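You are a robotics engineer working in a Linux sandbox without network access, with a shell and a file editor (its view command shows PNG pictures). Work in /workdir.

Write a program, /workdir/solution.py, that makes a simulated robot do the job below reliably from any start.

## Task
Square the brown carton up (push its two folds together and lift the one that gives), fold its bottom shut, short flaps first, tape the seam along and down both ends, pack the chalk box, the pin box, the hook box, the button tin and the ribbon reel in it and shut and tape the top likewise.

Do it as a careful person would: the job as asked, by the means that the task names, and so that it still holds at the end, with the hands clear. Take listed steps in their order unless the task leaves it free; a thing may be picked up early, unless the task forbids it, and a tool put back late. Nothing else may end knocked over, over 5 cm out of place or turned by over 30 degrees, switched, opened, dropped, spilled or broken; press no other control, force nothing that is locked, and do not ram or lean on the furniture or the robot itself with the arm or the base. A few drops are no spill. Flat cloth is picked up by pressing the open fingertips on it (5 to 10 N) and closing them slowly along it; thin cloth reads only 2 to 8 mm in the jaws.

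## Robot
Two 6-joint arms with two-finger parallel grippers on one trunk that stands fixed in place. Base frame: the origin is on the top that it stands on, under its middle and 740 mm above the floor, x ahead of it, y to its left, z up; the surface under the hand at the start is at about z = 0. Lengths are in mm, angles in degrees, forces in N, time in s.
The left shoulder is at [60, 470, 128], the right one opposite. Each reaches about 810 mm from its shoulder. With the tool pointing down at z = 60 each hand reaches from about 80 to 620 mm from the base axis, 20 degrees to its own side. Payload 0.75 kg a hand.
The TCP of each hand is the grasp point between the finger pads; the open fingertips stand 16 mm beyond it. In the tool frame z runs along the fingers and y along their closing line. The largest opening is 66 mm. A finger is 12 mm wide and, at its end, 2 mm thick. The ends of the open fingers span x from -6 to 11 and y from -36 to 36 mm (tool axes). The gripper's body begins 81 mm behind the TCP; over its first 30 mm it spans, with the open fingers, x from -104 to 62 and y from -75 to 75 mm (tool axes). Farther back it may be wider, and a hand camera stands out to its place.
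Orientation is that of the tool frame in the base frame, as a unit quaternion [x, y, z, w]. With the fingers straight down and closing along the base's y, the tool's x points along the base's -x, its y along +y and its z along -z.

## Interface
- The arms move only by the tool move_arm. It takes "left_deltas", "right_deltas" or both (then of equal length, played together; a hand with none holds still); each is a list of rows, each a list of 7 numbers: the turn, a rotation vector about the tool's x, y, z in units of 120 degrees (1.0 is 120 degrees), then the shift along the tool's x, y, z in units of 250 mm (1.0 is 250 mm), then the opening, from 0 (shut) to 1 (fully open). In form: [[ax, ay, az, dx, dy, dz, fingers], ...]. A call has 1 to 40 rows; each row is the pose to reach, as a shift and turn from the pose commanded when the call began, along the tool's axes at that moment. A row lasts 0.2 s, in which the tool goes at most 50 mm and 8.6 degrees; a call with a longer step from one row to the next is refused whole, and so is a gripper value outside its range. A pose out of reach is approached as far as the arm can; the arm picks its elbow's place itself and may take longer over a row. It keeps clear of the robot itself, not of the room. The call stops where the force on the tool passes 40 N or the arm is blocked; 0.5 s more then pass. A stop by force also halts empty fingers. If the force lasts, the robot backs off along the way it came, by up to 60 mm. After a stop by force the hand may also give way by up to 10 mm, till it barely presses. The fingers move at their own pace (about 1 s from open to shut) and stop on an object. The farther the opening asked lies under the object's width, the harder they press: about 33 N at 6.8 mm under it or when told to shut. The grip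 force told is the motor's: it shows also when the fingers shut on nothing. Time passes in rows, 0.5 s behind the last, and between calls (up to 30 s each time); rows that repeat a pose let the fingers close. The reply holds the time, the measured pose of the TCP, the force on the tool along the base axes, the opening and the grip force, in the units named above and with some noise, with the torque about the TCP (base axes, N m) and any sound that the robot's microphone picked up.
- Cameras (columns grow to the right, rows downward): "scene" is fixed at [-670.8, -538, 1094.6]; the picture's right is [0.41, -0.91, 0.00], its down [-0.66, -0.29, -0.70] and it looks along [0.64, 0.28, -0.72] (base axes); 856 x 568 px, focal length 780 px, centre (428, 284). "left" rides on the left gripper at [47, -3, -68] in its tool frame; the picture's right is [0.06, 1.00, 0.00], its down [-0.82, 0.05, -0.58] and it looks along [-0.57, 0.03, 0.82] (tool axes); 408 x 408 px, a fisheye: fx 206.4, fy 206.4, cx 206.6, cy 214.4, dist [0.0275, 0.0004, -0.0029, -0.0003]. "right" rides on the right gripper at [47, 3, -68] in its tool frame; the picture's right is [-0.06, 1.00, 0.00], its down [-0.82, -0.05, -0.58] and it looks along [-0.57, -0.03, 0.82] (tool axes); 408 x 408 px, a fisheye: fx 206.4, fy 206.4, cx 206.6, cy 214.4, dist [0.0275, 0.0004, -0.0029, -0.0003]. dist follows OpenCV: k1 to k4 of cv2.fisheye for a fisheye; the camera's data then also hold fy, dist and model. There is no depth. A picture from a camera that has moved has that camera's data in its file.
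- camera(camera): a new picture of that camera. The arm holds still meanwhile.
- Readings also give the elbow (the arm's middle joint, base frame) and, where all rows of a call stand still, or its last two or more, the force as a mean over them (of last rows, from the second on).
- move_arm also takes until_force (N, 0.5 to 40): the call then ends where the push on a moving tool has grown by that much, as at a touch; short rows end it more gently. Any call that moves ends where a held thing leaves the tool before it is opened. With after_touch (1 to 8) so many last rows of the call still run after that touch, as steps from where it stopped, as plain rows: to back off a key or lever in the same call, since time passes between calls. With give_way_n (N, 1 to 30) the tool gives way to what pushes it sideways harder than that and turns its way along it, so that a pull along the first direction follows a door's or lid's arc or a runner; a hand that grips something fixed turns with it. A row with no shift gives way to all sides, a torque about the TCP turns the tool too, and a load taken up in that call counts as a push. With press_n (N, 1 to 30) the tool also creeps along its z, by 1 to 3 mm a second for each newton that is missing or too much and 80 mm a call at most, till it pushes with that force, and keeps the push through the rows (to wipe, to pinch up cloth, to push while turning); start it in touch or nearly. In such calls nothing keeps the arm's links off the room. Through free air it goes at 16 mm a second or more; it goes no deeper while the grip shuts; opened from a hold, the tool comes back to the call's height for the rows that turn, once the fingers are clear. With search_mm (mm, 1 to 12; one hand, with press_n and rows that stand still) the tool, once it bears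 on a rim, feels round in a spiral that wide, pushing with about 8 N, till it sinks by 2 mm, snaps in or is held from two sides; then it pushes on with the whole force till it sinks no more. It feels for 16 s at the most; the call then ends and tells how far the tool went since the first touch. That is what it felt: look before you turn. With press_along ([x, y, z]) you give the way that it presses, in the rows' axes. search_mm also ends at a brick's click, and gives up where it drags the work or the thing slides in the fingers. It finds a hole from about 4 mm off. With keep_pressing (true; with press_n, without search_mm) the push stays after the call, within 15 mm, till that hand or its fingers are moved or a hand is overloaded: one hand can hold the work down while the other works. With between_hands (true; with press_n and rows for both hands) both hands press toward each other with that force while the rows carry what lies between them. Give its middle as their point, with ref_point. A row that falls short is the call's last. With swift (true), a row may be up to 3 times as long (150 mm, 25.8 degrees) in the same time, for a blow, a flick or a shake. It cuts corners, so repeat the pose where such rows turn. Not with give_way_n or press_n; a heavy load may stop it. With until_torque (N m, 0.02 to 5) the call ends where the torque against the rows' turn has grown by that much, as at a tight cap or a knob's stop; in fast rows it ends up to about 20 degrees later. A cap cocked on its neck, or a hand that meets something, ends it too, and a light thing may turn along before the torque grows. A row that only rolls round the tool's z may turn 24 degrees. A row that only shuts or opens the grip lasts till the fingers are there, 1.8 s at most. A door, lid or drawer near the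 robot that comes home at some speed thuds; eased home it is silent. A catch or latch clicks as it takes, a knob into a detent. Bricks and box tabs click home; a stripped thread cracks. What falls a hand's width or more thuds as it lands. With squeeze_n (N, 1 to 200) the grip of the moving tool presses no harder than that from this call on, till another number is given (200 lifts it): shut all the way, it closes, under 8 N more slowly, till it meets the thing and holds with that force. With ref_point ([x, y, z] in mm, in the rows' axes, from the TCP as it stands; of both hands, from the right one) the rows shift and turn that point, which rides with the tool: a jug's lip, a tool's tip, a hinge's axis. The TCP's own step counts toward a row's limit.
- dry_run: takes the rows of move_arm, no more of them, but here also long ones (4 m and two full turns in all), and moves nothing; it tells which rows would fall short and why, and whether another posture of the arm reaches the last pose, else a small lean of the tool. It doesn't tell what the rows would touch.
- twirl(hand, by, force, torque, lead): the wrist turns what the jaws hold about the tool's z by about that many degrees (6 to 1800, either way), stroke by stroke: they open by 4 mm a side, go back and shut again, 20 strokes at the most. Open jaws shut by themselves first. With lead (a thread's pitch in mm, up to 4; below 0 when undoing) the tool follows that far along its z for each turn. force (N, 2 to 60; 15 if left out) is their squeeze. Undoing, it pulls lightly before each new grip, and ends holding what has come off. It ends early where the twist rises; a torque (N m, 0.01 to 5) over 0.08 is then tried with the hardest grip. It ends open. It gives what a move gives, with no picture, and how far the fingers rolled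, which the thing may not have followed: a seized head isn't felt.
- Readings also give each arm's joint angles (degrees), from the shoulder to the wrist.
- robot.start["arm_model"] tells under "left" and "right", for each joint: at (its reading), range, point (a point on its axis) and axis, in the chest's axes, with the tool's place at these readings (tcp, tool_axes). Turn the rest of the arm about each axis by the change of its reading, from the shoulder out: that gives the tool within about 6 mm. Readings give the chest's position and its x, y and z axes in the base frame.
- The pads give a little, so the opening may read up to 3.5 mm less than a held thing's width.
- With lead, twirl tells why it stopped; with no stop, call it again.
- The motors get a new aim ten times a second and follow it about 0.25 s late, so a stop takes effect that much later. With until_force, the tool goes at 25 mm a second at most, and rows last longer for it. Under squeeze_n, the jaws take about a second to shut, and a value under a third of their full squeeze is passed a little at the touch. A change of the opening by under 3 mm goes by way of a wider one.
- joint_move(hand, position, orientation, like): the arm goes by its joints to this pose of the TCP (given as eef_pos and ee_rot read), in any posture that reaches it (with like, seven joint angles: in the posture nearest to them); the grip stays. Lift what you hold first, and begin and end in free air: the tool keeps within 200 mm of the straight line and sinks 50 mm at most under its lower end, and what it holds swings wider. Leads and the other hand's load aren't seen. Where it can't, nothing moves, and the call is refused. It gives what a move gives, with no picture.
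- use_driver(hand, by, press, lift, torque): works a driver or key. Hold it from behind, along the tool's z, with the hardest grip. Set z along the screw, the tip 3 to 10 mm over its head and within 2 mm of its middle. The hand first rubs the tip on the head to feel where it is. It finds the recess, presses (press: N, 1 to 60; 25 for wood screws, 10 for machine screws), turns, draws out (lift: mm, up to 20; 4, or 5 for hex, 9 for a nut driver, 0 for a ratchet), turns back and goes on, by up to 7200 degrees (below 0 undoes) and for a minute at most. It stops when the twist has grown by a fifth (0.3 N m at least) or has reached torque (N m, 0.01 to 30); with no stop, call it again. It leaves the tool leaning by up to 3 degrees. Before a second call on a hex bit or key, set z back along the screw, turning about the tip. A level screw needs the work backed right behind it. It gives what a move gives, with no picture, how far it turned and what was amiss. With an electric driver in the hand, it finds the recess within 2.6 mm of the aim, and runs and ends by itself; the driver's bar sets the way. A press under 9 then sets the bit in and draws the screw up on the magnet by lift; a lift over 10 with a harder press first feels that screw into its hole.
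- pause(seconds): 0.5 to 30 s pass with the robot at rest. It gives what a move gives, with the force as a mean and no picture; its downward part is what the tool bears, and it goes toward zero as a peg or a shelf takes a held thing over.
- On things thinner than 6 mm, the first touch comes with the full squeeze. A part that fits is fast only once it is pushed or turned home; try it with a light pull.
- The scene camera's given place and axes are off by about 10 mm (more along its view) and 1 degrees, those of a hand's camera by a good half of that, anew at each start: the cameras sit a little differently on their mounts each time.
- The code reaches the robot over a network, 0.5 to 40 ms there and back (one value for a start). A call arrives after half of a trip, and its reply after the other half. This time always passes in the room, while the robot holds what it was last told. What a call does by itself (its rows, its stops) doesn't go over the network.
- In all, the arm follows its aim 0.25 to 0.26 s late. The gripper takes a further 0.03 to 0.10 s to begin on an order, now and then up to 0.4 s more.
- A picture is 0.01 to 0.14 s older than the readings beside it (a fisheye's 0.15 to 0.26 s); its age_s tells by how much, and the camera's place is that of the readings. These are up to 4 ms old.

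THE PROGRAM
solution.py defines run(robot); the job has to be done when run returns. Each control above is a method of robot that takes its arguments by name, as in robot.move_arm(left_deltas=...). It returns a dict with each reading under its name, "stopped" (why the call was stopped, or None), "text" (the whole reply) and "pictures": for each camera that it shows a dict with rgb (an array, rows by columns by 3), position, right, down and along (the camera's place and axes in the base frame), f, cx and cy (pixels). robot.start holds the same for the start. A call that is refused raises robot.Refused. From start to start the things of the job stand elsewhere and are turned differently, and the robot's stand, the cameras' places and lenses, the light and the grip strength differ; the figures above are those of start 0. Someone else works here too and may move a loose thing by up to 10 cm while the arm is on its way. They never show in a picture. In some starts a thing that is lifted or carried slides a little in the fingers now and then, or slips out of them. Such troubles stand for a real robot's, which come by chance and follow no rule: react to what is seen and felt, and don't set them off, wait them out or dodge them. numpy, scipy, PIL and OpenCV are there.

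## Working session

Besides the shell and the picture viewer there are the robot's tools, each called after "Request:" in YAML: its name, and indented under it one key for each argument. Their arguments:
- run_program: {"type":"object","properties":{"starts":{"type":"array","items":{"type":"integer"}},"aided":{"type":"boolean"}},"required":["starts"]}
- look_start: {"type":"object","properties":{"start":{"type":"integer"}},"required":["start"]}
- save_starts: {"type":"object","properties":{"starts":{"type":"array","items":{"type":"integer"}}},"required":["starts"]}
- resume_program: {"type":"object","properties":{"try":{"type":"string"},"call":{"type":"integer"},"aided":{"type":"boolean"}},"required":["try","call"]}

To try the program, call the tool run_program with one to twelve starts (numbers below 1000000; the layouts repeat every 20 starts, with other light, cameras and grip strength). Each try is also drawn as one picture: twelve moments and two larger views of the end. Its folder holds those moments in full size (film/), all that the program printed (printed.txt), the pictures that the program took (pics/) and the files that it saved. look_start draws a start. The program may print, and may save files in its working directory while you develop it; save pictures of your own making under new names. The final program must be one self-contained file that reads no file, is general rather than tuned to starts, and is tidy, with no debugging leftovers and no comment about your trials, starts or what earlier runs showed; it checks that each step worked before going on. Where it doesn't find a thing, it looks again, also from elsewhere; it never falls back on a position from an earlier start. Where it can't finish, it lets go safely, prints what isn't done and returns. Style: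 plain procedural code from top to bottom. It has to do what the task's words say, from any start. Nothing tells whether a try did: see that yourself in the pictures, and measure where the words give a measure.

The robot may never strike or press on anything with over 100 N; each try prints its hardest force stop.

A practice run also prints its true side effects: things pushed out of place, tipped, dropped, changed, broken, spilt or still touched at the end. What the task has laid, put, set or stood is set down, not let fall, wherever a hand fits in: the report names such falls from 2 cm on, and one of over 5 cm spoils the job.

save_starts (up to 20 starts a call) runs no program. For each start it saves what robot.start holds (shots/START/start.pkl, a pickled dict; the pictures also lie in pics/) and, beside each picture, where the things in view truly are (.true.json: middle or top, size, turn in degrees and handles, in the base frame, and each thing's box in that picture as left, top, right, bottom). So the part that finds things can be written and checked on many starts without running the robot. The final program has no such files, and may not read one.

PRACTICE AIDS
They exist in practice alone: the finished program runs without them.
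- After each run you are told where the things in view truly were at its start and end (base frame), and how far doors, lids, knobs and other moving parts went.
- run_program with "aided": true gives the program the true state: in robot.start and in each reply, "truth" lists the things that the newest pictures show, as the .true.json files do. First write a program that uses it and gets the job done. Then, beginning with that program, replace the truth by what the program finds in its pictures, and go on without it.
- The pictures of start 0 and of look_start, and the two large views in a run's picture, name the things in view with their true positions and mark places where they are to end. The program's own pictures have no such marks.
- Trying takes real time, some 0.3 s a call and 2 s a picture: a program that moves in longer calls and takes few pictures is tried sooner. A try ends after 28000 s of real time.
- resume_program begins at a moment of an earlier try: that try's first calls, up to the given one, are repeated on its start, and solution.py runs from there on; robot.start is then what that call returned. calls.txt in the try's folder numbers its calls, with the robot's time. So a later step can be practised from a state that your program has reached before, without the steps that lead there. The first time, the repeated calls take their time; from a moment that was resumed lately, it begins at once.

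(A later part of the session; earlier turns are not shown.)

```bash
cd /workdir && cat src/p2.py
```

```text
# ---------------------------------------------------------------- finding a shape in pictures

View = namedtuple('View', 'p R hand focal centre dist hsv shades hidden')
Paint = namedtuple('Paint', 'hue spread saturation pale', defaults=[False])
Fit = namedtuple('Fit', 'pose values match')


def view_of(shot, hand):
    """A hand camera's picture, white-balanced on its grey parts. The black robot hides what is behind it."""
    rgb = cv2.GaussianBlur(shot['rgb'].astype(np.float32), (0, 0), 0.7)
    top = rgb.max(axis=2)
    grey = rgb[(rgb.min(axis=2) > 0.78 * top) & (top > 70) & (top < 252)]
    white = np.median(grey, axis=0) if len(grey) > 500 else np.full(3, 150, np.float32)
    rgb *= 1 + (white.mean() / white - 1) * np.clip((258 - top[..., None]) / 20, 0, 1)
    light = rgb.mean(axis=2, keepdims=True)
    hsv = cv2.cvtColor(rgb, cv2.COLOR_RGB2HSV)
    black = (top < 75) & (np.ptp(rgb, axis=2) < 9 + 0.2 * top)
    return View(*camera_pose(shot), hand, np.array([shot['f'], shot['fy']]), np.array([shot['cx'], shot['cy']]), shot['dist'], hsv,
                np.dstack([(rgb - light) / (light + 25), 0.6 * np.log(light + 25)]),
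                cv2.morphologyEx(black.astype(np.float32), cv2.MORPH_OPEN, np.ones((5, 5))))


def corrected(view, error):
    """The camera where it truly stands, given the errors of its arm."""
    mount = rig.mount[view.hand]
    R = view.R @ mount.R.T
    tool = bent(view.hand, Pose(view.p - R @ mount.p, R), error[:6])
    return view._replace(p=local(tool, *(mount.p + error[9:])), R=tool.R @ turn_by(error[6:9]) @ mount.R)


def fisheye(view, angle):
    return angle * np.polyval([*view.dist[::-1], 1], angle ** 2)


def project(view, points):
    ray = (points - view.p) @ view.R
    aside = np.hypot(ray[..., 0], ray[..., 1]) + 1e-9
    return view.centre + view.focal * ray[..., :2] * (fisheye(view, np.arctan2(aside, ray[..., 2])) / aside)[..., None]


def improved(misfit, change, doubt, weight, blur):
    """One robust least-squares step for unknowns that are each doubted by so much. Also returns the misfit that remains."""
    gaps = misfit(change)
    slopes = np.array([(misfit(change + nudged) - gaps) * 100 for nudged in np.diag(doubt / 100)]).T
    step = np.zeros(len(doubt))
    for _ in range(6):
        trust = weight / (1 + ((gaps + slopes @ step) / blur) ** 2) ** 2 / max(1, blur / 2) ** 2
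        step = -np.linalg.solve(slopes.T * trust @ slopes + np.eye(len(doubt)), slopes.T * trust @ gaps + change / doubt)
    return change + step * doubt, gaps + slopes @ step


def sample(image, pixels, outside=0.):
    flat = pixels.reshape(-1, pixels.shape[-2], 2).astype(np.float32)
    parts = [cv2.remap(image, flat[first:first + 30000], None, cv2.INTER_LINEAR, borderValue=outside)
             for first in range(0, len(flat), 30000)]
    return np.concatenate(parts).reshape(pixels.shape[:-1] + image.shape[2:])


def painted(view, paint):
    """1 where a picture has that colour, 0 where it has another and 0.5 where it is hidden."""
    hue, saturation = view.hsv[..., 0], view.hsv[..., 1]
    share = (np.clip((paint.spread - np.abs(wrapped(hue - paint.hue))) / 4 + 0.5, 0, 1)
             * np.clip(3 * saturation / paint.saturation - 2, 0, 1))
    if paint.pale:
        share = np.maximum(share, np.clip(3 - saturation / 0.06, 0, 1))
    return np.where(view.hidden > 0, 0.5, share).astype(np.float32)


def rim_points(faces):
    """Points along the sides of convex faces, and the step from each to the next."""
    points, steps = [], []
    for face in faces:
        count = 40 // len(face)
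        sides = np.roll(face, -1, axis=0) - face
        points.append((face + sides * (np.arange(count)[:, None, None] + 0.5) / count).reshape(-1, 3))
        steps.append(np.tile(sides / count, (count, 1)))
    return np.vstack(points), np.vstack(steps)


def first_hit(faces, eye, points):
    """How far towards each point a line of sight meets the nearest face: 1 at the point, infinite for none."""
    nearest = np.full(len(points), np.inf)
    for face in faces:
        normal = np.cross(face[1] - face[0], face[2] - face[1])
        share = (face[0] - eye) @ normal / ((points - eye) @ normal + 1e-9)
        inward = np.cross(normal, np.roll(face, -1, axis=0) - face)
        inside = ((eye + share[:, None] * (points - eye)) @ inward.T >= (face * inward).sum(axis=1)).all(axis=1)
        nearest = np.where(inside & (share > 0), np.minimum(nearest, share), nearest)
    return nearest


def rims_from(eye, faces):
    """The rim points; across each a unit vector, outwards on the silhouette; which are visible, and which on the silhouette."""
    points, steps = rim_points(faces)
    across = np.cross(steps, points - eye)
    across /= np.linalg.norm(across, axis=1, keepdims=True) + 1e-9
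    distance = np.linalg.norm(points - eye, axis=1)
    visible = first_hit(faces, eye, points) > 1 - 4 / distance
    ahead, behind = (np.isfinite(first_hit(faces, eye, points + across * side * distance[:, None] / 150)) for side in (1, -1))
    return points, np.where(ahead[:, None], -across, across), visible, visible & (ahead != behind)


def posed(pose, faces):
    return [pose.p + np.asarray(face, float) @ pose.R.T for face in faces]


def search(views, faces, paint, near, reach, swivel, step=10):
    """Tries level shifts and turns of a pose for that colour inside the shape's silhouette and another outside."""
    offsets = np.arange(-reach, reach + 1, step)
    shifts = np.array([[x, y, 0.] for x in offsets for y in offsets])
    probes = []
    for view in views:
        points, outwards, _, silhouette = rims_from(view.p, posed(near, faces))
        points, outwards = points[silhouette], outwards[silhouette]
        inner = np.vstack([points - outwards * step * 0.8, (points + points.mean(axis=0)) / 2])
        probes.append((view, cv2.GaussianBlur(painted(view, paint), (0, 0), 2), inner - near.p, points + outwards * step - near.p))
    best = (-np.inf, near)
    for angle in np.arange(-swivel, swivel + 1, 6):
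        R = turn(Z, angle)
        score = np.mean([sign * sample(mask, project(view, near.p + shifts[:, None] + part @ R.T), 0.5).mean(axis=1)
                         for view, mask, inner, outer in probes for sign, part in ((2, inner), (-2, outer))], axis=0)
        if score.max() > best[0]:
            best = (score.max(), Pose(near.p + shifts[score.argmax()], R @ near.R))
    return best[1]


def edges_near(view, mask, faces, blur):
    """For each rim point: the pixel of the likeliest edge across it, that direction, the edge's strength, and its weight."""
    points, across, visible, silhouette = rims_from(view.p, faces)
    pixels = project(view, points)
    along = project(view, points + rim_points(faces)[1] * 0.1) - pixels
    spacing = np.linalg.norm(along, axis=1, keepdims=True) + 1e-9
    normal = along[:, ::-1] * [1, -1] / spacing
    normal *= np.sign(((project(view, points + across) - pixels) * normal).sum(axis=1, keepdims=True))
    offsets = np.arange(-2.5 * blur - 3, 2.5 * blur + 3.1, 0.5)
    lines = pixels[:, None] + normal[:, None] * offsets[:, None]
    shades, colour = sample(view.shades, lines), sample(mask, lines)
    strength = np.linalg.norm(shades[:, 8:-4] - shades[:, 4:-8], axis=2)
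    strength = strength / (strength + 0.1)
    strength[silhouette] *= np.clip(0.4 + 0.8 * (colour[:, :-12] - colour[:, 12:]), 0.1, 1.2)[silhouette]
    hidden = cv2.dilate(sample(view.hidden, lines, 1.), np.ones((1, 13)))[:, 6:-6]
    score = strength * (hidden < 0.3) * np.exp(-0.5 * (offsets[6:-6] / blur) ** 2)
    peak = (strength >= cv2.dilate(strength, np.ones((1, 5)))) * score
    best = peak.argmax(axis=1)
    weight = (silhouette if blur > 5 else visible) * (hidden[:, hidden.shape[1] // 2] < 0.3) * np.minimum(1, 2 * spacing[:, 0])
    rows = np.arange(len(points))
    return lines[rows, best + 6], normal, peak[rows, best], weight


def refine(views, shape, paint, near, values=(), doubt=(), blurs=(9, 6, 4, 3, 2, 1.5, 1.5)):
    """Lays a shape's rims on the pictures' edges by its level pose and its own values. The match is the share that fits."""
    def state(change):
        return Pose(near.p + level(change), turn(Z, change[2]) @ near.R), np.add(values, change[3:])

    def faces(change):
        pose, own = state(change)
        return posed(pose, shape(*own))

    def misfit(change):
        points = rim_points(faces(change))[0]
        return ((np.concatenate([project(view, points) for view in views]) - targets) * normals).sum(axis=1)

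    masks = [painted(view, paint) for view in views]
    change = np.zeros(3 + len(values))
    for blur in blurs:
        found = [edges_near(view, mask, faces(change), blur) for view, mask in zip(views, masks)]
        targets, normals, strength, weight = map(np.concatenate, zip(*found))
        change, gaps = improved(misfit, change, np.array([40., 40., 20., *doubt]), weight * strength, blur)
    return Fit(*state(change), weight @ ((strength > 0.2) & (np.abs(gaps) < 1.5)) / (weight.sum() + 5))


def colour_patch(views, paint, near, reach):
    """The middle of the best lone patch of a colour, about as big as a fist, on the level of a point."""
    offsets = np.arange(-reach - 80, reach + 81, 4.)
    grid = near + X * offsets[:, None, None] + Y * offsets[None, :, None]
    shares = np.array([sample(painted(view, paint), project(view, grid), 0.5) for view in views])
    share = (shares * (shares != 0.5)).sum(axis=0) / ((shares != 0.5).sum(axis=0) + 0.2)
    score = (cv2.GaussianBlur(share, (0, 0), 4) - 1.5 * cv2.GaussianBlur(share, (0, 0), 10))[20:-20, 20:-20]
    return grid[20:-20, 20:-20][np.unravel_index(score.argmax(), score.shape)]


# ---------------------------------------------------------------- measuring the arms' errors

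# joint angles from which the hand cameras see the bench and the room, with the wrists turned every way
SURVEY = [(5, 5, 60, 35, 110, 20), (20, -10, 75, 25, 100, 45), (30, -15, 90, 40, 70, 60), (40, 10, 60, 0, 118, 140),
          (45, 15, 50, 20, 118, 70), (50, -10, 80, 0, 90, 0), (55, -10, 90, -40, 65, -30), (55, -5, 70, -30, 100, -70),
          (60, 10, 60, 10, 112, -40), (35, 5, 55, -20, 115, -40)]
ARM_DOUBT = np.array([0.7, 0.5, 0.5, 2.3, 1.8, 2., 0.5, 0.5, 0.5, 4., 4., 7.])


def look(hand):
    return corrected(view_of(rig.robot.camera(camera=hand)['pictures'][hand], hand), rig.error[hand])


def landmarks(view):
    """The picture's distinctive spots: their directions in the camera's axes and their descriptions."""
    grey = np.clip((view.shades[..., 3] - 1.95) * 175, 0, 255).astype(np.uint8)
    clear = (cv2.dilate(view.hidden, np.ones((7, 7))) == 0).astype(np.uint8)
    spots, marks = cv2.SIFT_create(700, contrastThreshold=0.02, enable_precise_upscale=True).detectAndCompute(grey, clear)
    flat = (np.array([spot.pt for spot in spots]) - view.centre) / view.focal
    radius, angles = np.linalg.norm(flat, axis=1) + 1e-9, np.linspace(0, 1.6, 400)
    angle = np.interp(radius, fisheye(view, angles), angles)
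    return np.column_stack([flat * (np.sin(angle) / radius)[:, None], np.cos(angle)]), np.sqrt(marks / marks.sum(axis=1, keepdims=True))


def shared_landmarks(views):
    """For each spot that shows in two pictures: the numbers of the pictures, and its direction in each."""
    found = [landmarks(view) for view in views]
    pairs, directions = [], []
    for i, j in combinations(range(len(views)), 2):
        (rays, marks), (other_rays, other_marks) = found[i], found[j]
        one, other, baseline = rays @ views[i].R.T, other_rays @ views[j].R.T, unit(views[j].p - views[i].p)
        plane = np.cross(baseline, one)
        may_meet = ((np.abs(plane @ other.T) < 0.2 * np.linalg.norm(plane, axis=1, keepdims=True))
                    & ((one @ baseline)[:, None] > other @ baseline - 0.2) & (one @ other.T > 0))
        unlike = np.sqrt(np.abs(2 - 2 * may_meet * (marks @ other_marks.T)))
        best, (least, second) = unlike.argmin(axis=1), np.partition(unlike, 1, axis=1)[:, :2].T
        sure = (least < np.minimum(0.75 * second, 0.45)) & (unlike.argmin(axis=0)[best] == np.arange(len(best)))
        pairs += [(i, j)] * sure.sum()
        directions += zip(rays[sure], other_rays[best[sure]])
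    return np.array(pairs), np.array(directions)


def arm_errors(views):
    """The errors under which the lines of sight to shared spots meet, and how many of them then do."""
    pairs, directions = shared_landmarks(views)

    def misfit(change):
        cameras = [corrected(view, change[:12] if view.hand == LEFT else change[12:]) for view in views]
        places, axes = np.array([camera.p for camera in cameras])[pairs], np.array([camera.R for camera in cameras])[pairs]
        rays = np.einsum('nvij,nvj->nvi', axes, directions)
        planes = np.cross((places[:, 1] - places[:, 0])[:, None], rays)
        return views[0].focal[0] * (planes[:, 0] * rays[:, 1]).sum(axis=1) / np.linalg.norm(planes, axis=(1, 2))

    change = np.zeros(24)
    for blur in (20, 12, 8, 5, 3, 2, 1.5, 1, 0.7, 0.7):
        change, gaps = improved(misfit, change, np.tile(ARM_DOUBT, 2), 0.6, blur)
    return {LEFT: change[:12], RIGHT: change[12:]}, np.abs(gaps) < 1


def calibrate():
    """Finds the errors of the joints and camera mounts from a look round."""
    nudge(RIGHT, Z * (345 - rig.aim[RIGHT].p[2]))
    views = []
    for change in (0, [-4, 0, 0, 5, -8, -15]):
        for q in SURVEY:
            swing(**{hand: pose_for(hand, np.add(q, change)) for hand in SHOULDER}, hold=2)
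            views += [look(hand) for hand in SHOULDER]
        errors, met = arm_errors(views)
        if met.sum() > 1000 and met.mean() > 0.5:
            rig.error = errors
            rig.aim = {hand: bent(hand, pose, errors[hand][:6]) for hand, pose in rig.aim.items()}
            return
    raise Trouble('the pictures do not tell where the hands truly are')


# ---------------------------------------------------------------- the things

HALF_LENGTH, HALF_WIDTH, FLAP = 114., 79., 75.  # the carton from outside
BOTTOM_UP, UPRIGHT = 121., 48.  # height of the walls' middle
SHORT_CREASE, LONG_CREASE, LID = 41.5, 45.5, 49.  # above the walls' middle
UP, SHUT = (0, 0, 0, 0), (88, 88, 92, 92)  # angles of the left, right, far and near flap
FLAP_STATES = [UP, (-40, -40, 0, 0), (-40, -40, 92, 92), (50, 50, 92, 92), SHUT]
BOARD = np.array([135., 100., 12.])  # half length, half width, height
GUN_HEIGHT = 29.
GUN_GRIP = 50.  # ahead of the handle's middle; a drooping gun then comes to rest with its handle under the hand's bracket
HUB, ROLLER = np.array([131., 26.5, 0.]), np.array([236., -34., GUN_HEIGHT])  # from the middle of the gun's handle
BROWN, RED, GUN_COLOURS = Paint(33, 14, 0.2), Paint(0, 15, 0.25), Paint(18, 30, 0.6)
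Item = namedtuple('Item', 'length width height round paint')
ITEMS = {'chalk box': Item(62., 55., 28., False, Paint(52, 10, 0.2)), 'button tin': Item(56., 56., 28., True, RED),
         'hook box': Item(60., 45., 25., False, Paint(145, 30, 0.15)), 'ribbon reel': Item(56., 56., 28., True, Paint(310, 29, 0.17, pale=True)),
         'pin box': Item(66., 42., 22., False, Paint(215, 25, 0.2))}


def oblong(first, last, half_width, *heights):
    return [np.array([[first, -half_width, z], [last, -half_width, z], [last, half_width, z], [first, half_width, z]]) for z in heights]


def disc(centre, radius, *heights):
    return [np.array([[centre[0] + radius * cos(angle), centre[1] + radius * sin(angle), z] for angle in range(0, 360, 18)])
            for z in heights]


def board_shape():
    return oblong(-BOARD[0], BOARD[0], BOARD[1], 0, BOARD[2])


def item_shape(size):
    if size.round:
        return disc(Z, size.width / 2, 0, size.height)
    return oblong(-size.length / 2, size.length / 2, size.width / 2, 0, size.height)


def gun_shape(neck=70):
    """The red hub and handle, then the roll of tape."""
    return disc(HUB, 37.3, 54.3) + oblong(-60, neck, 11, 20, 38) + disc(HUB, 53.5, 4, 54)


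def sleeve_shape(angle):
    """The carton lying on a long wall, its short walls at an angle to it."""
    lean = 150 * np.array([cos(angle), 0, sin(angle)]) + Z * 4
    ends = np.array([[-112., 0, 2], [112., 0, 2]])
    ring = [ends[0], ends[1], ends[1] + lean, ends[0] + lean, ends[0]]
    return [np.array([one - Y * 119, other - Y * 119, other + Y * 119, one + Y * 119]) for one, other in zip(ring, ring[1:])]


def carton_shape(middle, shear, left, right, far, near):
    """The standing carton with its upper flaps at these angles: 0 is upright and 90 shut."""
    across = np.array([sin(shear), cos(shear), 0])
    faces = []
    for out, along, crease, angle in ((across * 78, X * 113, LONG_CREASE, left), (-across * 78, X * 113, LONG_CREASE, right),
                                      (X * 113, across * 78, SHORT_CREASE, far), (-X * 113, across * 78, SHORT_CREASE, near)):
        top, inwards = out + Z * (middle + crease + 1), -unit(out - unit(along) * (out @ unit(along)))
        faces.append(np.array([out - along, out + along, top + along, top - along]))
        tip, along = top + (FLAP + 1) * (Z * cos(angle) + inwards * sin(angle)), along - unit(along) * 4
        faces.append(np.array([top - along, top + along, tip + along, tip - along]))
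    return faces


def fit_board(views, near, reach, swivel):
    return refine(views, board_shape, BROWN, search(views, board_shape(), BROWN, near, reach, swivel))


def fit_item(views, name, near, reach):
    """Finds it by its colour, which its sides may lack in the shade."""
    size = ITEMS[name]
    shape, colour = item_shape(size), size.paint._replace(pale=False)
    starts = [Pose(colour_patch(views, colour, near.p + Z * size.height, reach) - Z * size.height, near.R)]
    if not size.round:
        found = [search(views, faces, colour, starts[0], 16, 90, 4) for faces in (shape, shape[1:])]
        starts = [Pose(pose.p, turn(Z, angle) @ pose.R) for pose in found for angle in (0, 90)]
    return max((refine(views, lambda: shape, size.paint, pose, blurs=(5, 4, 3, 2, 1.5, 1.5)) for pose in starts), key=lambda fit: fit.match)


def fit_sleeve(views, near, reach, swivel, angles):
    return max((refine(views, sleeve_shape, BROWN, search(views, sleeve_shape(angle), BROWN, near, reach, swivel), [angle], [angle / 8])
                for angle in angles), key=lambda fit: fit.match)


def fit_carton(views, near, reach, swivel, middle, flaps):
    def shape(*values):
        return carton_shape(middle, *values)

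    return max((refine(views, shape, BROWN, search(views, shape(shear, *flaps), BROWN, near, reach, swivel), [shear, *flaps], [4, 10, 10, 10, 10])
                for shear in ((0, -12, 12) if flaps[2] < 45 else (0,))), key=lambda fit: fit.match)


def flap_angle(views, fit, middle, flap):
    """A flap's fitted angle, or quite another if its free rims clearly lie on edges only there."""
    masks, rims = [painted(view, BROWN) for view in views], 80 * flap + 40 + np.flatnonzero(np.arange(40) % 4)

    def support(angle):
        faces = posed(fit.pose, carton_shape(middle, *np.where(np.arange(5) == flap + 1, angle, fit.values)))
        strength, weight = np.hstack([np.array(edges_near(view, mask, faces, 1.5)[2:])[:, rims] for view, mask in zip(views, masks)])
        return (strength @ weight + 2) / (weight.sum() + 8)

    fitted = fit.values[flap + 1]
    if support(fitted) > 0.43:
        return fitted
    other = max(range(-66, 130, 3), key=support)
    return other if support(other) > max(0.42, support(fitted) + 0.13) else fitted


def fit_gun(views, near, reach, swivel):
    pose = search(views, gun_shape()[:3], RED, near, reach, 2 * swivel)
    return refine(views, gun_shape, RED, search(views, gun_shape()[:3], RED, pose, 12, 6, 4), blurs=(4, 3, 3, 2, 2, 1.5, 1.5))


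def gun_grasp(gun):
    ahead = gun.R[:, 0]
    return Pose(local(gun, GUN_GRIP, 0, GUN_HEIGHT), slanted(ahead, 39, ahead))


def fit_grip(view, tool):
    """The held gun's pose in the tool's frame. It may have drooped round the fingertips, or slid between them."""
    lying = placed(0, 0, 0)
    grasp = gun_grasp(lying)

    def drooped(angle, rise):
        return Pose(grasp.p + Z * rise - turn(Y, angle) @ grasp.p, turn(Y, angle))

    view = view._replace(**chained(grasp, inverse(tool), view)._asdict())
    best = max((refine([view], lambda *own: posed(drooped(*own), gun_shape(100)), GUN_COLOURS, lying, [angle, 0], [8, 4],
                       (20, 14, 9, 6, 4, 3, 2, 2)) for angle in (0, 7, 14)), key=lambda fit: fit.match)
    return best._replace(pose=chained(inverse(grasp), best.pose, drooped(*best.values)))


# ---------------------------------------------------------------- looking

def viewpoint(hand, target, distance, slant, aside=0, camera_side=None):
    """A tool pose that looks at a point, slanted away from the shoulder as near to the wish as the arm allows, and from aside."""
    back = unit(level(SHOULDER[hand] - target))
    ahead = np.cross(Z, back) * MIRROR[hand]
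    poses = []
    for change in sorted(range(-40, 41, 5), key=abs):
        R = pointing(-Z - back * tan(slant + change) - ahead * tan(aside), back if camera_side is None else camera_side)
        poses.append(Pose(target - R[:, 2] * distance, R))
    return max(poses, key=lambda pose: min(joint_room(hand, pose), 9))


def look_from(**poses):
    for hand in poses:
        rig.opening[hand] = FULL_OPENING
    swing(**poses, hold=2)
    return [look(hand) for hand in poses]


def see(name, take, fit, near, sure=True):
    """Fits a thing to pictures taken of its likely place. Where it isn't there, it searches widely and looks from elsewhere."""
    for aside in (0, 10, -8, 16, 4):
        views = take(near, aside)
        found = fit(views, near, 40, 18) if sure else None
        if not sure or found.match < 0.65:
            wide = fit(views, near, 150, 60 if sure else 90)
            found = wide if not sure or wide.match > found.match + 0.1 else found
        if found.match > 0.5 and apart(found.pose, near)[0] < 70:
            return found, views
        if found.match > 0.4:
            near, sure = found.pose, True
    raise Trouble(f'the {name} is not to be seen')


def look_down_on(place, aside, distance=300):
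    """Two pictures by the left hand, as a shiny top may glare in one."""
    return (look_from(left=viewpoint(LEFT, place.p, distance, -10, aside))
            + look_from(left=viewpoint(LEFT, place.p, distance, 10, aside + 15, X + Y)))


def on_board(board, point):
    return (np.abs((point - board.p) @ board.R)[:2] < BOARD[:2]).all()


def item_fitter(name, board):
    def fit(views, place, reach, swivel=0):
        item = fit_item(views, name, Pose(level(place.p) + Z * BOARD[2], place.R), reach)
        return item if on_board(board, item.pose.p) else fit_item(views, name, shifted(item.pose, -Z * BOARD[2]), 20)
    return fit


def see_item(name, near, board):
    return see(name, lambda place, aside: look_down_on(place, aside, 220), item_fitter(name, board), near)[0].pose


def see_goods(near, names, sure=True):
    """The board, and the named items on or beside it."""
    found, views = see('board', look_down_on, fit_board, near, sure)
    board, items = alike(found.pose, near), {}
    for name in names:
        found = item_fitter(name, board)(views, board, 240)
        items[name] = found.pose if found.match > 0.5 else see_item(name, found.pose if found.match > 0.3 else board, board)
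    return board, items


def see_sleeve(near, angles, sure=True):
    """The lying carton, and the angle to which it is open."""
    def take(place, aside):
        spot = local(place, 60, 0, 70 * sin(angles[0]))
        return look_from(right=viewpoint(RIGHT, spot, 310, 0, aside, -X))

    found, _ = see('carton', take, lambda *where: fit_sleeve(*where, angles), near, sure)
    return found.pose, found.values[0]


def see_carton(near, middle, flaps, hands=(LEFT, RIGHT)):
    """The standing carton, and the angles of its flaps, which need not be the expected ones."""
    def take(place, aside):
        return look_from(**{hand: viewpoint(hand, local(place, z=middle + 40), 280, 30, aside + 10) for hand in hands})

    def fit(*where):
        expected = fit_carton(*where, middle, flaps)
        others = [fit_carton(*where, middle, state) for state in FLAP_STATES if expected.match < 0.55]
        return max([expected] + others, key=lambda one: one.match)

    found, views = see('carton', take, fit, near)
    in_sight = 4 if found.values[2] < 40 else 2
    return found.pose, np.array([flap_angle(views, found, middle, flap) for flap in range(in_sight)] + list(SHUT[in_sight:]))


def see_gun(near, sure=True):
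    def take(place, aside):
        return look_from(right=viewpoint(RIGHT, local(place, 100), 270, 0, aside))

    return see('tape gun', take, fit_gun, near, sure)[0].pose


def see_grip(known=None):
    """The held gun's pose in the tool's frame."""
    for _ in range(3):
        found = fit_grip(look(RIGHT), pose_of(RIGHT))
        if found.match > 0.42:
            return found.pose
        if known and width_of(RIGHT) > 15:
            return known
        nudge(RIGHT, Z * 15, hold=2)
    raise Trouble('the tape gun is not in the hand')


def lies_in(box, name):
    """Whether an item's colour shows inside the carton."""
    view, = look_from(left=Pose(local(box, 0, 10, 215), slanted(-box.R[:, 1], 8, box.R[:, 1])))
    grid = box.p + np.array([[x, y, 55] for x in range(-104, 105, 4) for y in range(-72, 73, 4)]) @ box.R.T
    return (sample(painted(view, ITEMS[name].paint._replace(pale=False)), project(view, grid)) > 0.7).sum() > 15


def end_views(box, middle):
    """The far end as the left hand sees it, and the near end as the right one does."""
    far = Pose(local(box, 185, 95, middle + 90), slanted(-Y, 10, unit(Y + 0.5 * X)))
    near = Pose(local(box, -225, -85, middle + 90), slanted(Y, 10, -unit(Y + 0.5 * X)))
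    swing(left=shifted(far, Z * 90 - X * 40 + Y * 40), right=shifted(near, Z * 90 + X * 60 - Y * 50))
    views = look_from(left=far, right=near)
    swing(left=shifted(far, Z * 90 - X * 40 + Y * 40), right=shifted(near, Z * 90 + X * 60 - Y * 50))
    return views
```

```bash
cd /workdir && sed -n 1,420p src/p3.py
```

```text
# ---------------------------------------------------------------- sliding things about

WORK = placed(200, -20, 15)  # where both hands reach the carton and the tape gun passes the camera pole
STATIONS = [(x, y) for x in range(130, 251, 15) for y in range(180, 331, 15)]  # for the board, left of the carton


def drag(ways, force):
    """Presses the fingertips of one or both hands on a thing and slides it along their ways. It takes two hands to turn it."""
    swing(**{hand: shifted(way[0], Z * 70) for hand, way in ways.items()})
    move(**{hand: shifted(way[0], Z * 20) for hand, way in ways.items()})
    settle(*ways)
    for hand in ways:
        touch(hand, -Z, 45)
    give = {hand: Z * (rig.aim[hand].p[2] - way[0].p[2]) for hand, way in ways.items()}
    push = dict.fromkeys(ways, 0.)
    paths = {hand: ways[hand][:1] * 3 + path + path[-1:] * 2 for hand, path in in_steps(ways, 30, 6).items()}
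    for step in range(1, min(map(len, paths.values())) * (max(offset[2] for offset in give.values()) < 14)):
        for hand, path in paths.items():
            push[hand] += np.clip(force - force_on(hand)[2], -10, 10) * 0.8
            give[hand] += 0.7 * level(path[step - 1].p - pose_of(hand).p) * (step > 2)
        if not move(**{hand: shifted(path[step], give[hand] - Z * push[hand] * softness(hand, path[step].p))
                       for hand, path in paths.items()}, mm=11, deg=3, may_stop=True):
            break
    move(**{hand: [Pose(pose_of(hand).p + Z * rise, rig.aim[hand].R) for rise in (5, 70)] for hand in ways})


def fingers_on(hand, pose, spot, side):
    """Fingertips on a spot of a thing with the camera towards one of its sides; they slant where that helps the arm."""
    point, side = local(pose, *spot), pose.R @ side
    inward = level(SHOULDER[hand] - point)
    slant = np.interp(np.linalg.norm(inward), [170, 300, 500, 600], [22, 0, 0, -18]) * (side @ unit(inward))
    return tips_at(point, slanted(side, slant, side))


def slide(hand, spot, side, way, opening, force):
    """Drags a thing by one spot through a list of its poses."""
    rig.opening[hand] = opening
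    drag({hand: [fingers_on(hand, pose, spot, side) for pose in way]}, force)


def towards_shoulder(hand, pose, spot):
    return pose.R.T @ unit(level(SHOULDER[hand] - local(pose, *spot)))


def gap_to(name, item, points):
    """Level distance of points from an item's outline."""
    size = ITEMS[name]
    offset = ((points - item.p) @ item.R)[..., :2]
    if size.round:
        return np.linalg.norm(offset, axis=-1) - size.width / 2
    beyond = np.abs(offset) - [size.length / 2, size.width / 2]
    return np.linalg.norm(np.maximum(beyond, 0), axis=-1) + np.minimum(beyond.max(axis=-1), 0)


def flap_room(pose, box):
    """How far the hand's body is from the open carton."""
    return (np.abs((pose.p + HAND_CORNERS @ pose.R.T - box.p) @ box.R) - [HALF_LENGTH, 140, 168]).max(axis=1).min()


def free_spot(board, items, way, box):
    """A place on the board with room for two fingertips, from which a pull does not turn it; and the camera's side."""
    travel = board.R.T @ (way[-1].p - board.p)

    def worth(spot):
        tips = spot + np.outer([-32, 32], X)
        room = [(BOARD[:2] - np.abs(tips[:, :2])).min() + 10, 24]
        room += [gap_to(name, item, board.p + tips @ board.R.T).min() for name, item in items.items()]
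        return min(room) - 0.001 * abs(np.cross(spot, travel)[2]) - 0.01 * np.linalg.norm(spot[:2])

    def arm_room(spot, side):
        poses = [fingers_on(LEFT, pose, spot, side) for pose in way]
        room = [min(2 * joint_room(LEFT, shifted(pose, Z * 70)) - 6, base_room(LEFT, pose)) for pose in poses]
        return min(0, *room, *[0.5 * flap_room(pose, box) - 5 for pose in poses if box]) + 0.5 * board.R[:, 1] @ (Y - X) * side[1]

    spots = sorted((np.array([x, y, BOARD[2]]) for x in range(-100, 101, 10) for y in range(-70, 71, 5)), key=worth)
    return max(((spot, side) for spot in spots[-150:] for side in (Y, -Y)), key=lambda choice: worth(choice[0]) + arm_room(*choice))


def carried(items, board, place):
    """Where the items come to lie when the board is moved."""
    R = place.R @ board.R.T
    return {name: Pose(place.p + R @ (item.p - board.p), R @ item.R) if item.p[2] > 0 else item for name, item in items.items()}


def outline(pose, first, last, half_width):
    corners = [local(pose, x, y * half_width) for x, y in ((first, -1), (last, -1), (last, 1), (first, 1), (first, -1))]
    return np.vstack([np.linspace(*side, 12) for side in zip(corners, corners[1:])])


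def board_room(board, items, taken):
    """The board's least clearance from the points taken, the pole, the left arm's base and the back of the table."""
    beyond = np.abs((np.vstack([taken, [[48, 0, 0], [34, 34, 0], [0, 48, 0]]]) - board.p) @ board.R)[:, :2] - BOARD[:2]
    edge = outline(board, -BOARD[0], BOARD[0], BOARD[1])
    room = [beyond.max(axis=1).min(), (np.interp(edge[:, 1], [190, 260], [375, 320]) - edge[:, 0]).min()]
    return min(room + [gap_to(name, item, SHOULDER[LEFT]) - 95 for name, item in items.items()])


def slide_board(board, items, worth, enough, stations, box=None):
    """Slides the board to where it is worth most, till it is worth enough; returns it and the items as they then lie."""
    for attempt in range(5):
        places = [placed(x, y, yaw_of(board)) for x, y in stations]
        if worth(board, items) > enough:
            return board, items
        goal = max(places, key=lambda place: worth(place, carried(items, board, place)) - 0.02 * apart(place, board)[0])
        if worth(board, items) > worth(goal, carried(items, board, goal)) - 4 - 3 * attempt:
            return board, items
        way = [board, goal]
        if apart(board, goal)[0] > 150:
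            low = min(way, key=lambda pose: pose.p[1])
            way.insert(1, placed(min(low.p[0], 215), max(low.p[1], 110), yaw_of(board)))
        tried(slide, LEFT, *free_spot(board, items, way, box), way, 62, 16)
        board, items = see_goods(goal, items)
    raise Trouble('the board does not slide to its place')


def clear_board(board, items):
    """Makes room for squaring the carton up."""
    taken = np.vstack([outline(SQUARING, -140, 260, 122), outline(WORK, -HALF_LENGTH, HALF_LENGTH, HALF_WIDTH + 30)])
    under_hand = outline(SQUARING, -285, -235, 42)

    def worth(place, goods):
        return min(25, board_room(place, goods, taken), *[gap_to(name, item, under_hand).min() for name, item in goods.items()])

    return slide_board(board, items, worth, 8, STATIONS)[0]


def return_board(home, board):
    slide_board(*see_goods(board, []), lambda place, items: -apart(place, home)[0], -15, [home.p[:2]])


# ---------------------------------------------------------------- squaring up

SQUARING = placed(183, -45, -121)  # the wall that lies on the table, with the flat carton between pole and leaflet


def turning_grip(way):
    """The right hand's way on the flat carton: as far from the left fold as the arm's base, the pole and the leaflet allow."""
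    def poses(x, y):
        return [tips_at(local(pose, x, y, 13), SQUARING.R @ slanted(X, 3, X)) for pose in way]

    def worth(spot):
        room = [min(base_room(RIGHT, pose) - 15, pose.p[0] - 70, 215 - pose.p[0]) for pose in poses(*spot)]
        return spot[0] + 10 * min(0, *room)

    return poses(*max(((x, y) for x in range(60, 221, 20) for y in range(-80, 81, 20) if x > 130 or abs(y) > 50), key=worth))


def bring_sleeve(sleeve):
    """Slides the flat carton, whose x runs from its left fold to its right one, to where it is squared up."""
    for attempt in range(5):
        distance, angle = apart(sleeve, SQUARING)
        if distance < 9 + 2 * attempt and angle < 4 + attempt:
            return sleeve
        if sleeve.p[1] < -230:
            way = [sleeve, placed(70 + 0.4 * sleeve.p[0], -205, yaw_of(sleeve))]
            spot = [-35, 0, 12]
            tried(slide, RIGHT, spot, towards_shoulder(RIGHT, sleeve, spot), way, FULL_OPENING, 10)
        else:
            way = [sleeve, SQUARING]
            if sleeve.p[1] < -140:
                way.insert(1, placed(148, -130, (yaw_of(sleeve) + 3 * yaw_of(SQUARING)) / 4))
            rig.opening.update(left=0, right=0)
            tried(drag, {LEFT: [tips_at(local(pose, -90, 5, 9), SQUARING.R @ slanted(X, 33, -X)) for pose in way],
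                         RIGHT: turning_grip(way)}, 10)
            nudge(LEFT, Z * 80 + Y * 130)
        sleeve, _ = see_sleeve(way[-1], [2])
    raise Trouble('the flat carton does not slide to its place')


def squeeze_folds(u, start, force):
    """The right hand pushes the carton against the left one, keeping its height and line, till it bears with a force."""
    backstop = pose_of(LEFT).p
    for _ in range(24):
        off = start.p - pose_of(RIGHT).p
        push = force_on(RIGHT) @ u
        if push > force or off @ u > 65:
            return push > force
        given, backstop = level(backstop - pose_of(LEFT).p), pose_of(LEFT).p
        move(left=shifted(rig.aim[LEFT], given * 2 + u * 1.5 * (push > 5)),
             right=shifted(rig.aim[RIGHT], -u * (3 if push > 5 else 6) + (off - u * (off @ u)) * 0.8), mm=5)
    return False


def lift_fold(force):
    """Lifts the right fold round the left one, keeping up the squeeze, till it gives; else lays it down again."""
    span, way_back = np.linalg.norm(tips_of(RIGHT) - tips_of(LEFT)), []
    for _ in range(16):
        line = tips_of(RIGHT) - tips_of(LEFT)
        if np.linalg.norm(line) < span - 7:
            return True
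        along = unit(line)
        way_back.insert(0, Pose(pose_of(RIGHT).p - along * 6, rig.aim[RIGHT].R))
        nudge(RIGHT, unit(Z - along * along[2]) * 12 - along * np.clip(force - force_on(RIGHT) @ along, -4, 4) * 0.7, mm=7)
    move(right=way_back, mm=15)
    return False


def open_sleeve(sleeve, angle, height):
    """Pushes the two folds together and lifts the right one till the walls stand about square. Returns their right hinge.

    A flat carton gives most readily where the right fingertip meets it at the height of the crease."""
    u, v = sleeve.R[:, 0], sleeve.R[:, 1]
    flat = angle < 8
    left = tips_at(local(sleeve, -126, -12), slanted(u, 42, -v))
    right = tips_at(local(sleeve, 132 + 151 * cos(angle), -12, 0 if flat else 151 * sin(angle) - 3), slanted(-u, 4, u))
    rig.opening.update(left=0, right=0)
    swing(left=shifted(left, Z * 100), right=shifted(right, Z * 100))
    move(left=shifted(left, Z * 25), right=shifted(right, Z * 25))
    settle(LEFT, RIGHT)
    touch(LEFT, -Z, 45)
    left = Pose(left.p + Z * (pose_of(LEFT).p[2] - 4 - left.p[2]), left.R)
    if flat:
        touch(RIGHT, -Z, 45)
        right = Pose(right.p + Z * (pose_of(RIGHT).p[2] + height - right.p[2]), right.R)
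    move(left=left, right=right, hold=1)
    settle(RIGHT)
    squeezed = squeeze_folds(u, right, 23 if flat else 5)
    fold = Pose(pose_of(RIGHT).p - level(pose_of(LEFT).p), right.R)
    if not squeezed or flat and not lift_fold(26):
        move(**{hand: [Pose(pose_of(hand).p + u * away + Z * rise, rig.aim[hand].R) for rise in (3, 100)]
                for hand, away in ((LEFT, -6), (RIGHT, 6))}, mm=20)
        raise Trouble('the fold does not give')
    backstop, reached = level(pose_of(LEFT).p), np.degrees(np.arcsin(min(1, tips_of(RIGHT)[2] / 150)))
    left = Pose(backstop + Z * left.p[2] + u * 6, left.R)
    for now in [step for step in (20, 30, 45, 60, 75) if step > reached + 5] + [84]:
        arc = 150 * (u * (cos(now) - cos(angle)) + Z * (sin(now) - sin(angle)))
        move(left=left, right=shifted(fold, backstop + arc - u * 6), mm=8, hold=1)
    return level(pose_of(LEFT).p) + u * 238


def overbend(hinge, u):
    """Leans the walls over as far as they go, so that they spring back to square. Returns the pose of the wall below."""
    R = slanted(u, 26, u)

    def at(angle, sink):
        return tips_at(hinge + 153 * (u * cos(angle) + Z * sin(angle)) + u * 6 - Z * (6 + sink), R)

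    move(right=[at(90, 0), at(97, 8)], deg=4, mm=8, hold=1)
    out = shifted(rig.aim[LEFT], Z * 40 - u * 30)
    move(left=[out, shifted(out, Z * 130 - u * 80)], mm=20)
    move(right=[at(105, 10), at(115, 10)], mm=8)
    for _ in range(3):
        if tips_of(RIGHT)[2] > 119:
            move(right=[at(angle, 10) for angle in (125, 135, 150) if at(angle, 10).p[2] < rig.aim[RIGHT].p[2]], mm=5, until_force=15)
    hinge = level(pose_of(RIGHT).p + R[:, 2] * 16) + u * 102
    wait(25)
    move(right=[at(angle, min(8, (angle - 110) / 2)) for angle in (130, 120, 110, 100, 88, 76)], mm=10)
    nudge(RIGHT, Z * 80 + u * 20)
    return placed(*(hinge - u * 112)[:2], heading(u))


def square_up():
    """Returns the pose of the wall that the opened carton lies on, and the angle of the walls."""
    sleeve, angle = see_sleeve(placed(150, -270, -100), [2], sure=False)
    for height in (7.5, 5, 9, 7, 3):
        if angle < 8:
            sleeve = bring_sleeve(sleeve)
        opened = tried(lambda: overbend(open_sleeve(sleeve, angle, height), sleeve.R[:, 0]))
        sleeve, angle = see_sleeve(opened or sleeve, [90, 55, 25, 2] if opened else [2, 25, 55, 90])
        if abs(angle - 92) < 16:
            return sleeve, angle
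    raise Trouble('the carton does not stay square')


def push_past_pole(sleeve, angle):
    """Pushes the opened carton along till the right hand can get at its bottom flaps."""
    for _ in range(3):
        u = sleeve.R[:, 0]
        travel = (sleeve.p[1] + 170) / -u[1]
        if travel - 150 * cos(angle) < 10:
            return sleeve, angle
        start = tips_at(local(sleeve, -134, 0, 30), slanted(u, 45, -u))
        rig.opening[LEFT] = FULL_OPENING
        swing(left=shifted(start, Z * 60 - u * 20))
        move(left=start)
        settle(LEFT)
        nudge(LEFT, u * (travel + 18), mm=12, hold=1)
        nudge(LEFT, Z * 110 + Y * 230 + X * 60)
        sleeve, angle = see_sleeve(shifted(sleeve, u * travel), [80])
    raise Trouble('the carton does not slide past the camera pole')


def stand_on_top(sleeve, angle):
    """Takes the lying carton by its upper bottom flap and stands it at the work place, bottom up."""
    centre = local(sleeve, 151 * cos(angle), 0, 151 * sin(angle) - 73)
    hold = np.array([np.clip(48 - 90 * cos(angle), 20, 40), -100., 77.])
    grip = pointing([-sin(35) * cos(12), cos(35) * cos(12), -sin(12)], X)
    grasp = Pose(centre + sleeve.R @ hold, sleeve.R @ grip)
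    before = shifted(grasp, grasp.R[:, 2] * -58)
    rig.opening[RIGHT] = FULL_OPENING
    swing(right=Pose(before.p + Z * 35 - Y * 45, pointing(grasp.R[:, 2] - Z * 0.3, grasp.R[:, 0])))
    move(right=before)
    settle(RIGHT)
    move(right=grasp, hold=1)
    set_jaws(RIGHT, 0, squeeze_n=200)
    if width_of(RIGHT) < 1:
        raise Trouble('the hand has not got the flap')
    swivel = wrapped(yaw_of(WORK) + 180 - yaw_of(sleeve))
    path = []
    for tipped, moved, turned in ((20, 0, 0), (45, 0, 0), (70, 0.3, 0), (90, 0.75, 0.2), (90, 1, 0.6), (90, 1, 1)):
        R = turn(Z, swivel * turned) @ sleeve.R @ turn(X, -tipped)
        point = level(centre) * (1 - moved) + WORK.p * moved + Z * (120 * sin(tipped) + 79 * cos(tipped) + 20)
        path.append(Pose(point + R @ hold, R @ turn(X, min(12, tipped / 5)) @ grip))
    move(right=path, mm=20, deg=6)
    settle(RIGHT)
    nudge(RIGHT, -Z * 20, mm=6, hold=1)
    set_jaws(RIGHT, 40)
    nudge(RIGHT, Z * 70)


def stand_up(sleeve, angle):
    for _ in range(3):
        tried(lambda: stand_on_top(*push_past_pole(sleeve, angle)))
        if tried(see_carton, WORK, BOTTOM_UP, UP):
            return
        sleeve, angle = see_sleeve(sleeve, [90, 70])
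    raise Trouble('the carton does not stand')


# ---------------------------------------------------------------- flaps

def on_both_sides(at, steps):
    """Poses for both hands; side is 1 for the left hand and -1 for the right one."""
    return {hand: [at(side, *np.atleast_1d(step)) for step in steps] for hand, side in ((LEFT, 1), (RIGHT, -1))}


def swing_both(at, step):
    swing(**{hand: way[0] for hand, way in on_both_sides(at, [step]).items()})


def spread_long_flaps(box, middle, last):
    """Bends them outwards, which makes room for the hands. Each open hand straddles a flap."""
    def at(side, angle, rise=0):
        out = box.R[:, 1] * side
        tip = (local(box, 0, 73 * side, middle + LONG_CREASE + rise)
               + 45 * (Z * cos(angle) + out * sin(angle)) + 3 * (Z * sin(angle) - out * cos(angle)))
        return tips_at(tip + 33 * (out * cos(10) - Z * sin(10)), slanted(-out, 10, box.R[:, 0]))

    rig.opening.update(left=FULL_OPENING, right=FULL_OPENING)
    swing_both(at, (-25, 70))
    move(**on_both_sides(at, [(-25, 50)]))
    settle(LEFT, RIGHT)
    move(**on_both_sides(at, [(-25, 5)]), mm=15)
    settle(LEFT, RIGHT)
    move(**on_both_sides(at, np.linspace(-10, last, 8)), mm=7, hold=1)
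    wait(2)
    move(**on_both_sides(at, [last - 25, last - 50, (last - 65, 20), (last - 65, 80)]), mm=15)


# fingertips on their way round a short flap: inwards from the crease, height over it, slant of the hand. At first the
# finger's back overhangs the flap's edge like a wedge, which presses the carton on the table.
SHORT_FLAP_ARC = [(-45, 54, -20), (-22, 50, -20), (0, 40, -20), (16, 30, -12), (32, 17, 2), (42, 2, 16), (43, -14, 16),
                  (34, -30, 10), (22, -40, 4)]


def fold_short_flaps(box, middle):
    """Both at once, and far down into the carton, so that they spring back level."""
    def at(side, inwards, height, slant):
        out, own = box.R[:, 0] * side, box.R[:, 1] * side
        return tips_at(local(box, (110 - inwards) * side, 0, middle + SHORT_CREASE + height),
                       pointing(-Z - out * tan(slant) - own * tan(19), own))

    rig.opening.update(left=0, right=0)
    swing_both(at, (-40, 115, -20))
    move(**on_both_sides(at, SHORT_FLAP_ARC[:1]))
    settle(LEFT, RIGHT)
    follow(**on_both_sides(at, SHORT_FLAP_ARC[1:]))
    wait(14)
    move(**on_both_sides(at, [(34, -25, 10), (44, 0, 14), (44, 40, 14), (30, 115, 0)]), mm=12)


def bring_to_work(box, middle, flaps):
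    """Both hands pinch the spread long flaps and slide the carton to the work place. The left hand keeps its hold."""
    def at(side, place, angles, back=0):
        out, angle = place.R[:, 1] * side, -angles[0 if side > 0 else 1]
        R = slanted(-out, 20, place.R[:, 0])
        return Pose(local(place, 0, 77 * side, middle + LONG_CREASE) + (Z * cos(angle) + out * sin(angle)) * 54 - R[:, 2] * back, R)

    def both(*where):
        return {LEFT: [at(1, *where)], RIGHT: [at(-1, *where)]}

    rig.opening.update(left=56, right=56)
    swing(at(1, box, flaps, 75), at(-1, box, flaps, 75))
    move(**both(box, flaps, 48))
    settle(LEFT, RIGHT)
    move(**both(box, flaps), mm=15)
    move(**both(box, (-20, -20)), mm=8, hold=1)
    settle(LEFT, RIGHT)
    rig.opening.update(left=0, right=0)
    play({hand: [rig.aim[hand]] for hand in SHOULDER}, hold=5, squeeze_n=200)
    follow(**{hand: way * 3 for hand, way in both(WORK, (-20, -20)).items()}, deg=3)
    let_go_of_flap(RIGHT)
    nudge(LEFT, -Z * 6)
    return WORK


def let_go_of_flap(hand):
    set_jaws(hand, 40)
    nudge(hand, rig.aim[hand].R[:, 2] * -70)


# a fingertip on its way round a long flap: distance from the seam, height over the crease, slant of the hand
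LONG_FLAP_ARC = [(168, -5, 15), (148, 2, 18), (135, 22, 22), (112, 42, 27), (88, 54, 30), (64, 54, 33), (44, 42, 35),
                 (35, 24, 35), (33, 10, 35), (33, -2, 35)]


def fold_long_flaps(box, middle):
    """One after the other. The right hand stays astride the edge, a finger on its flap and one backing the wall."""
    def at(side, across, height, slant):
        a, out = box.R[:, 0], box.R[:, 1] * side
        tip = local(box, 0, across * side, middle + LONG_CREASE + height)
        if side > 0:
            return tips_at(tip, slanted(-out, slant, out))
        R = turn(Z, -15) @ slanted(-out, slant + 10, -a)
        return tips_at(tip - R[:, 1] * 34, R)

    for hand, side in ((RIGHT, -1), (LEFT, 1)):
        if width_of(hand) < 12:
            let_go_of_flap(hand)
        rig.opening[hand] = FULL_OPENING
```

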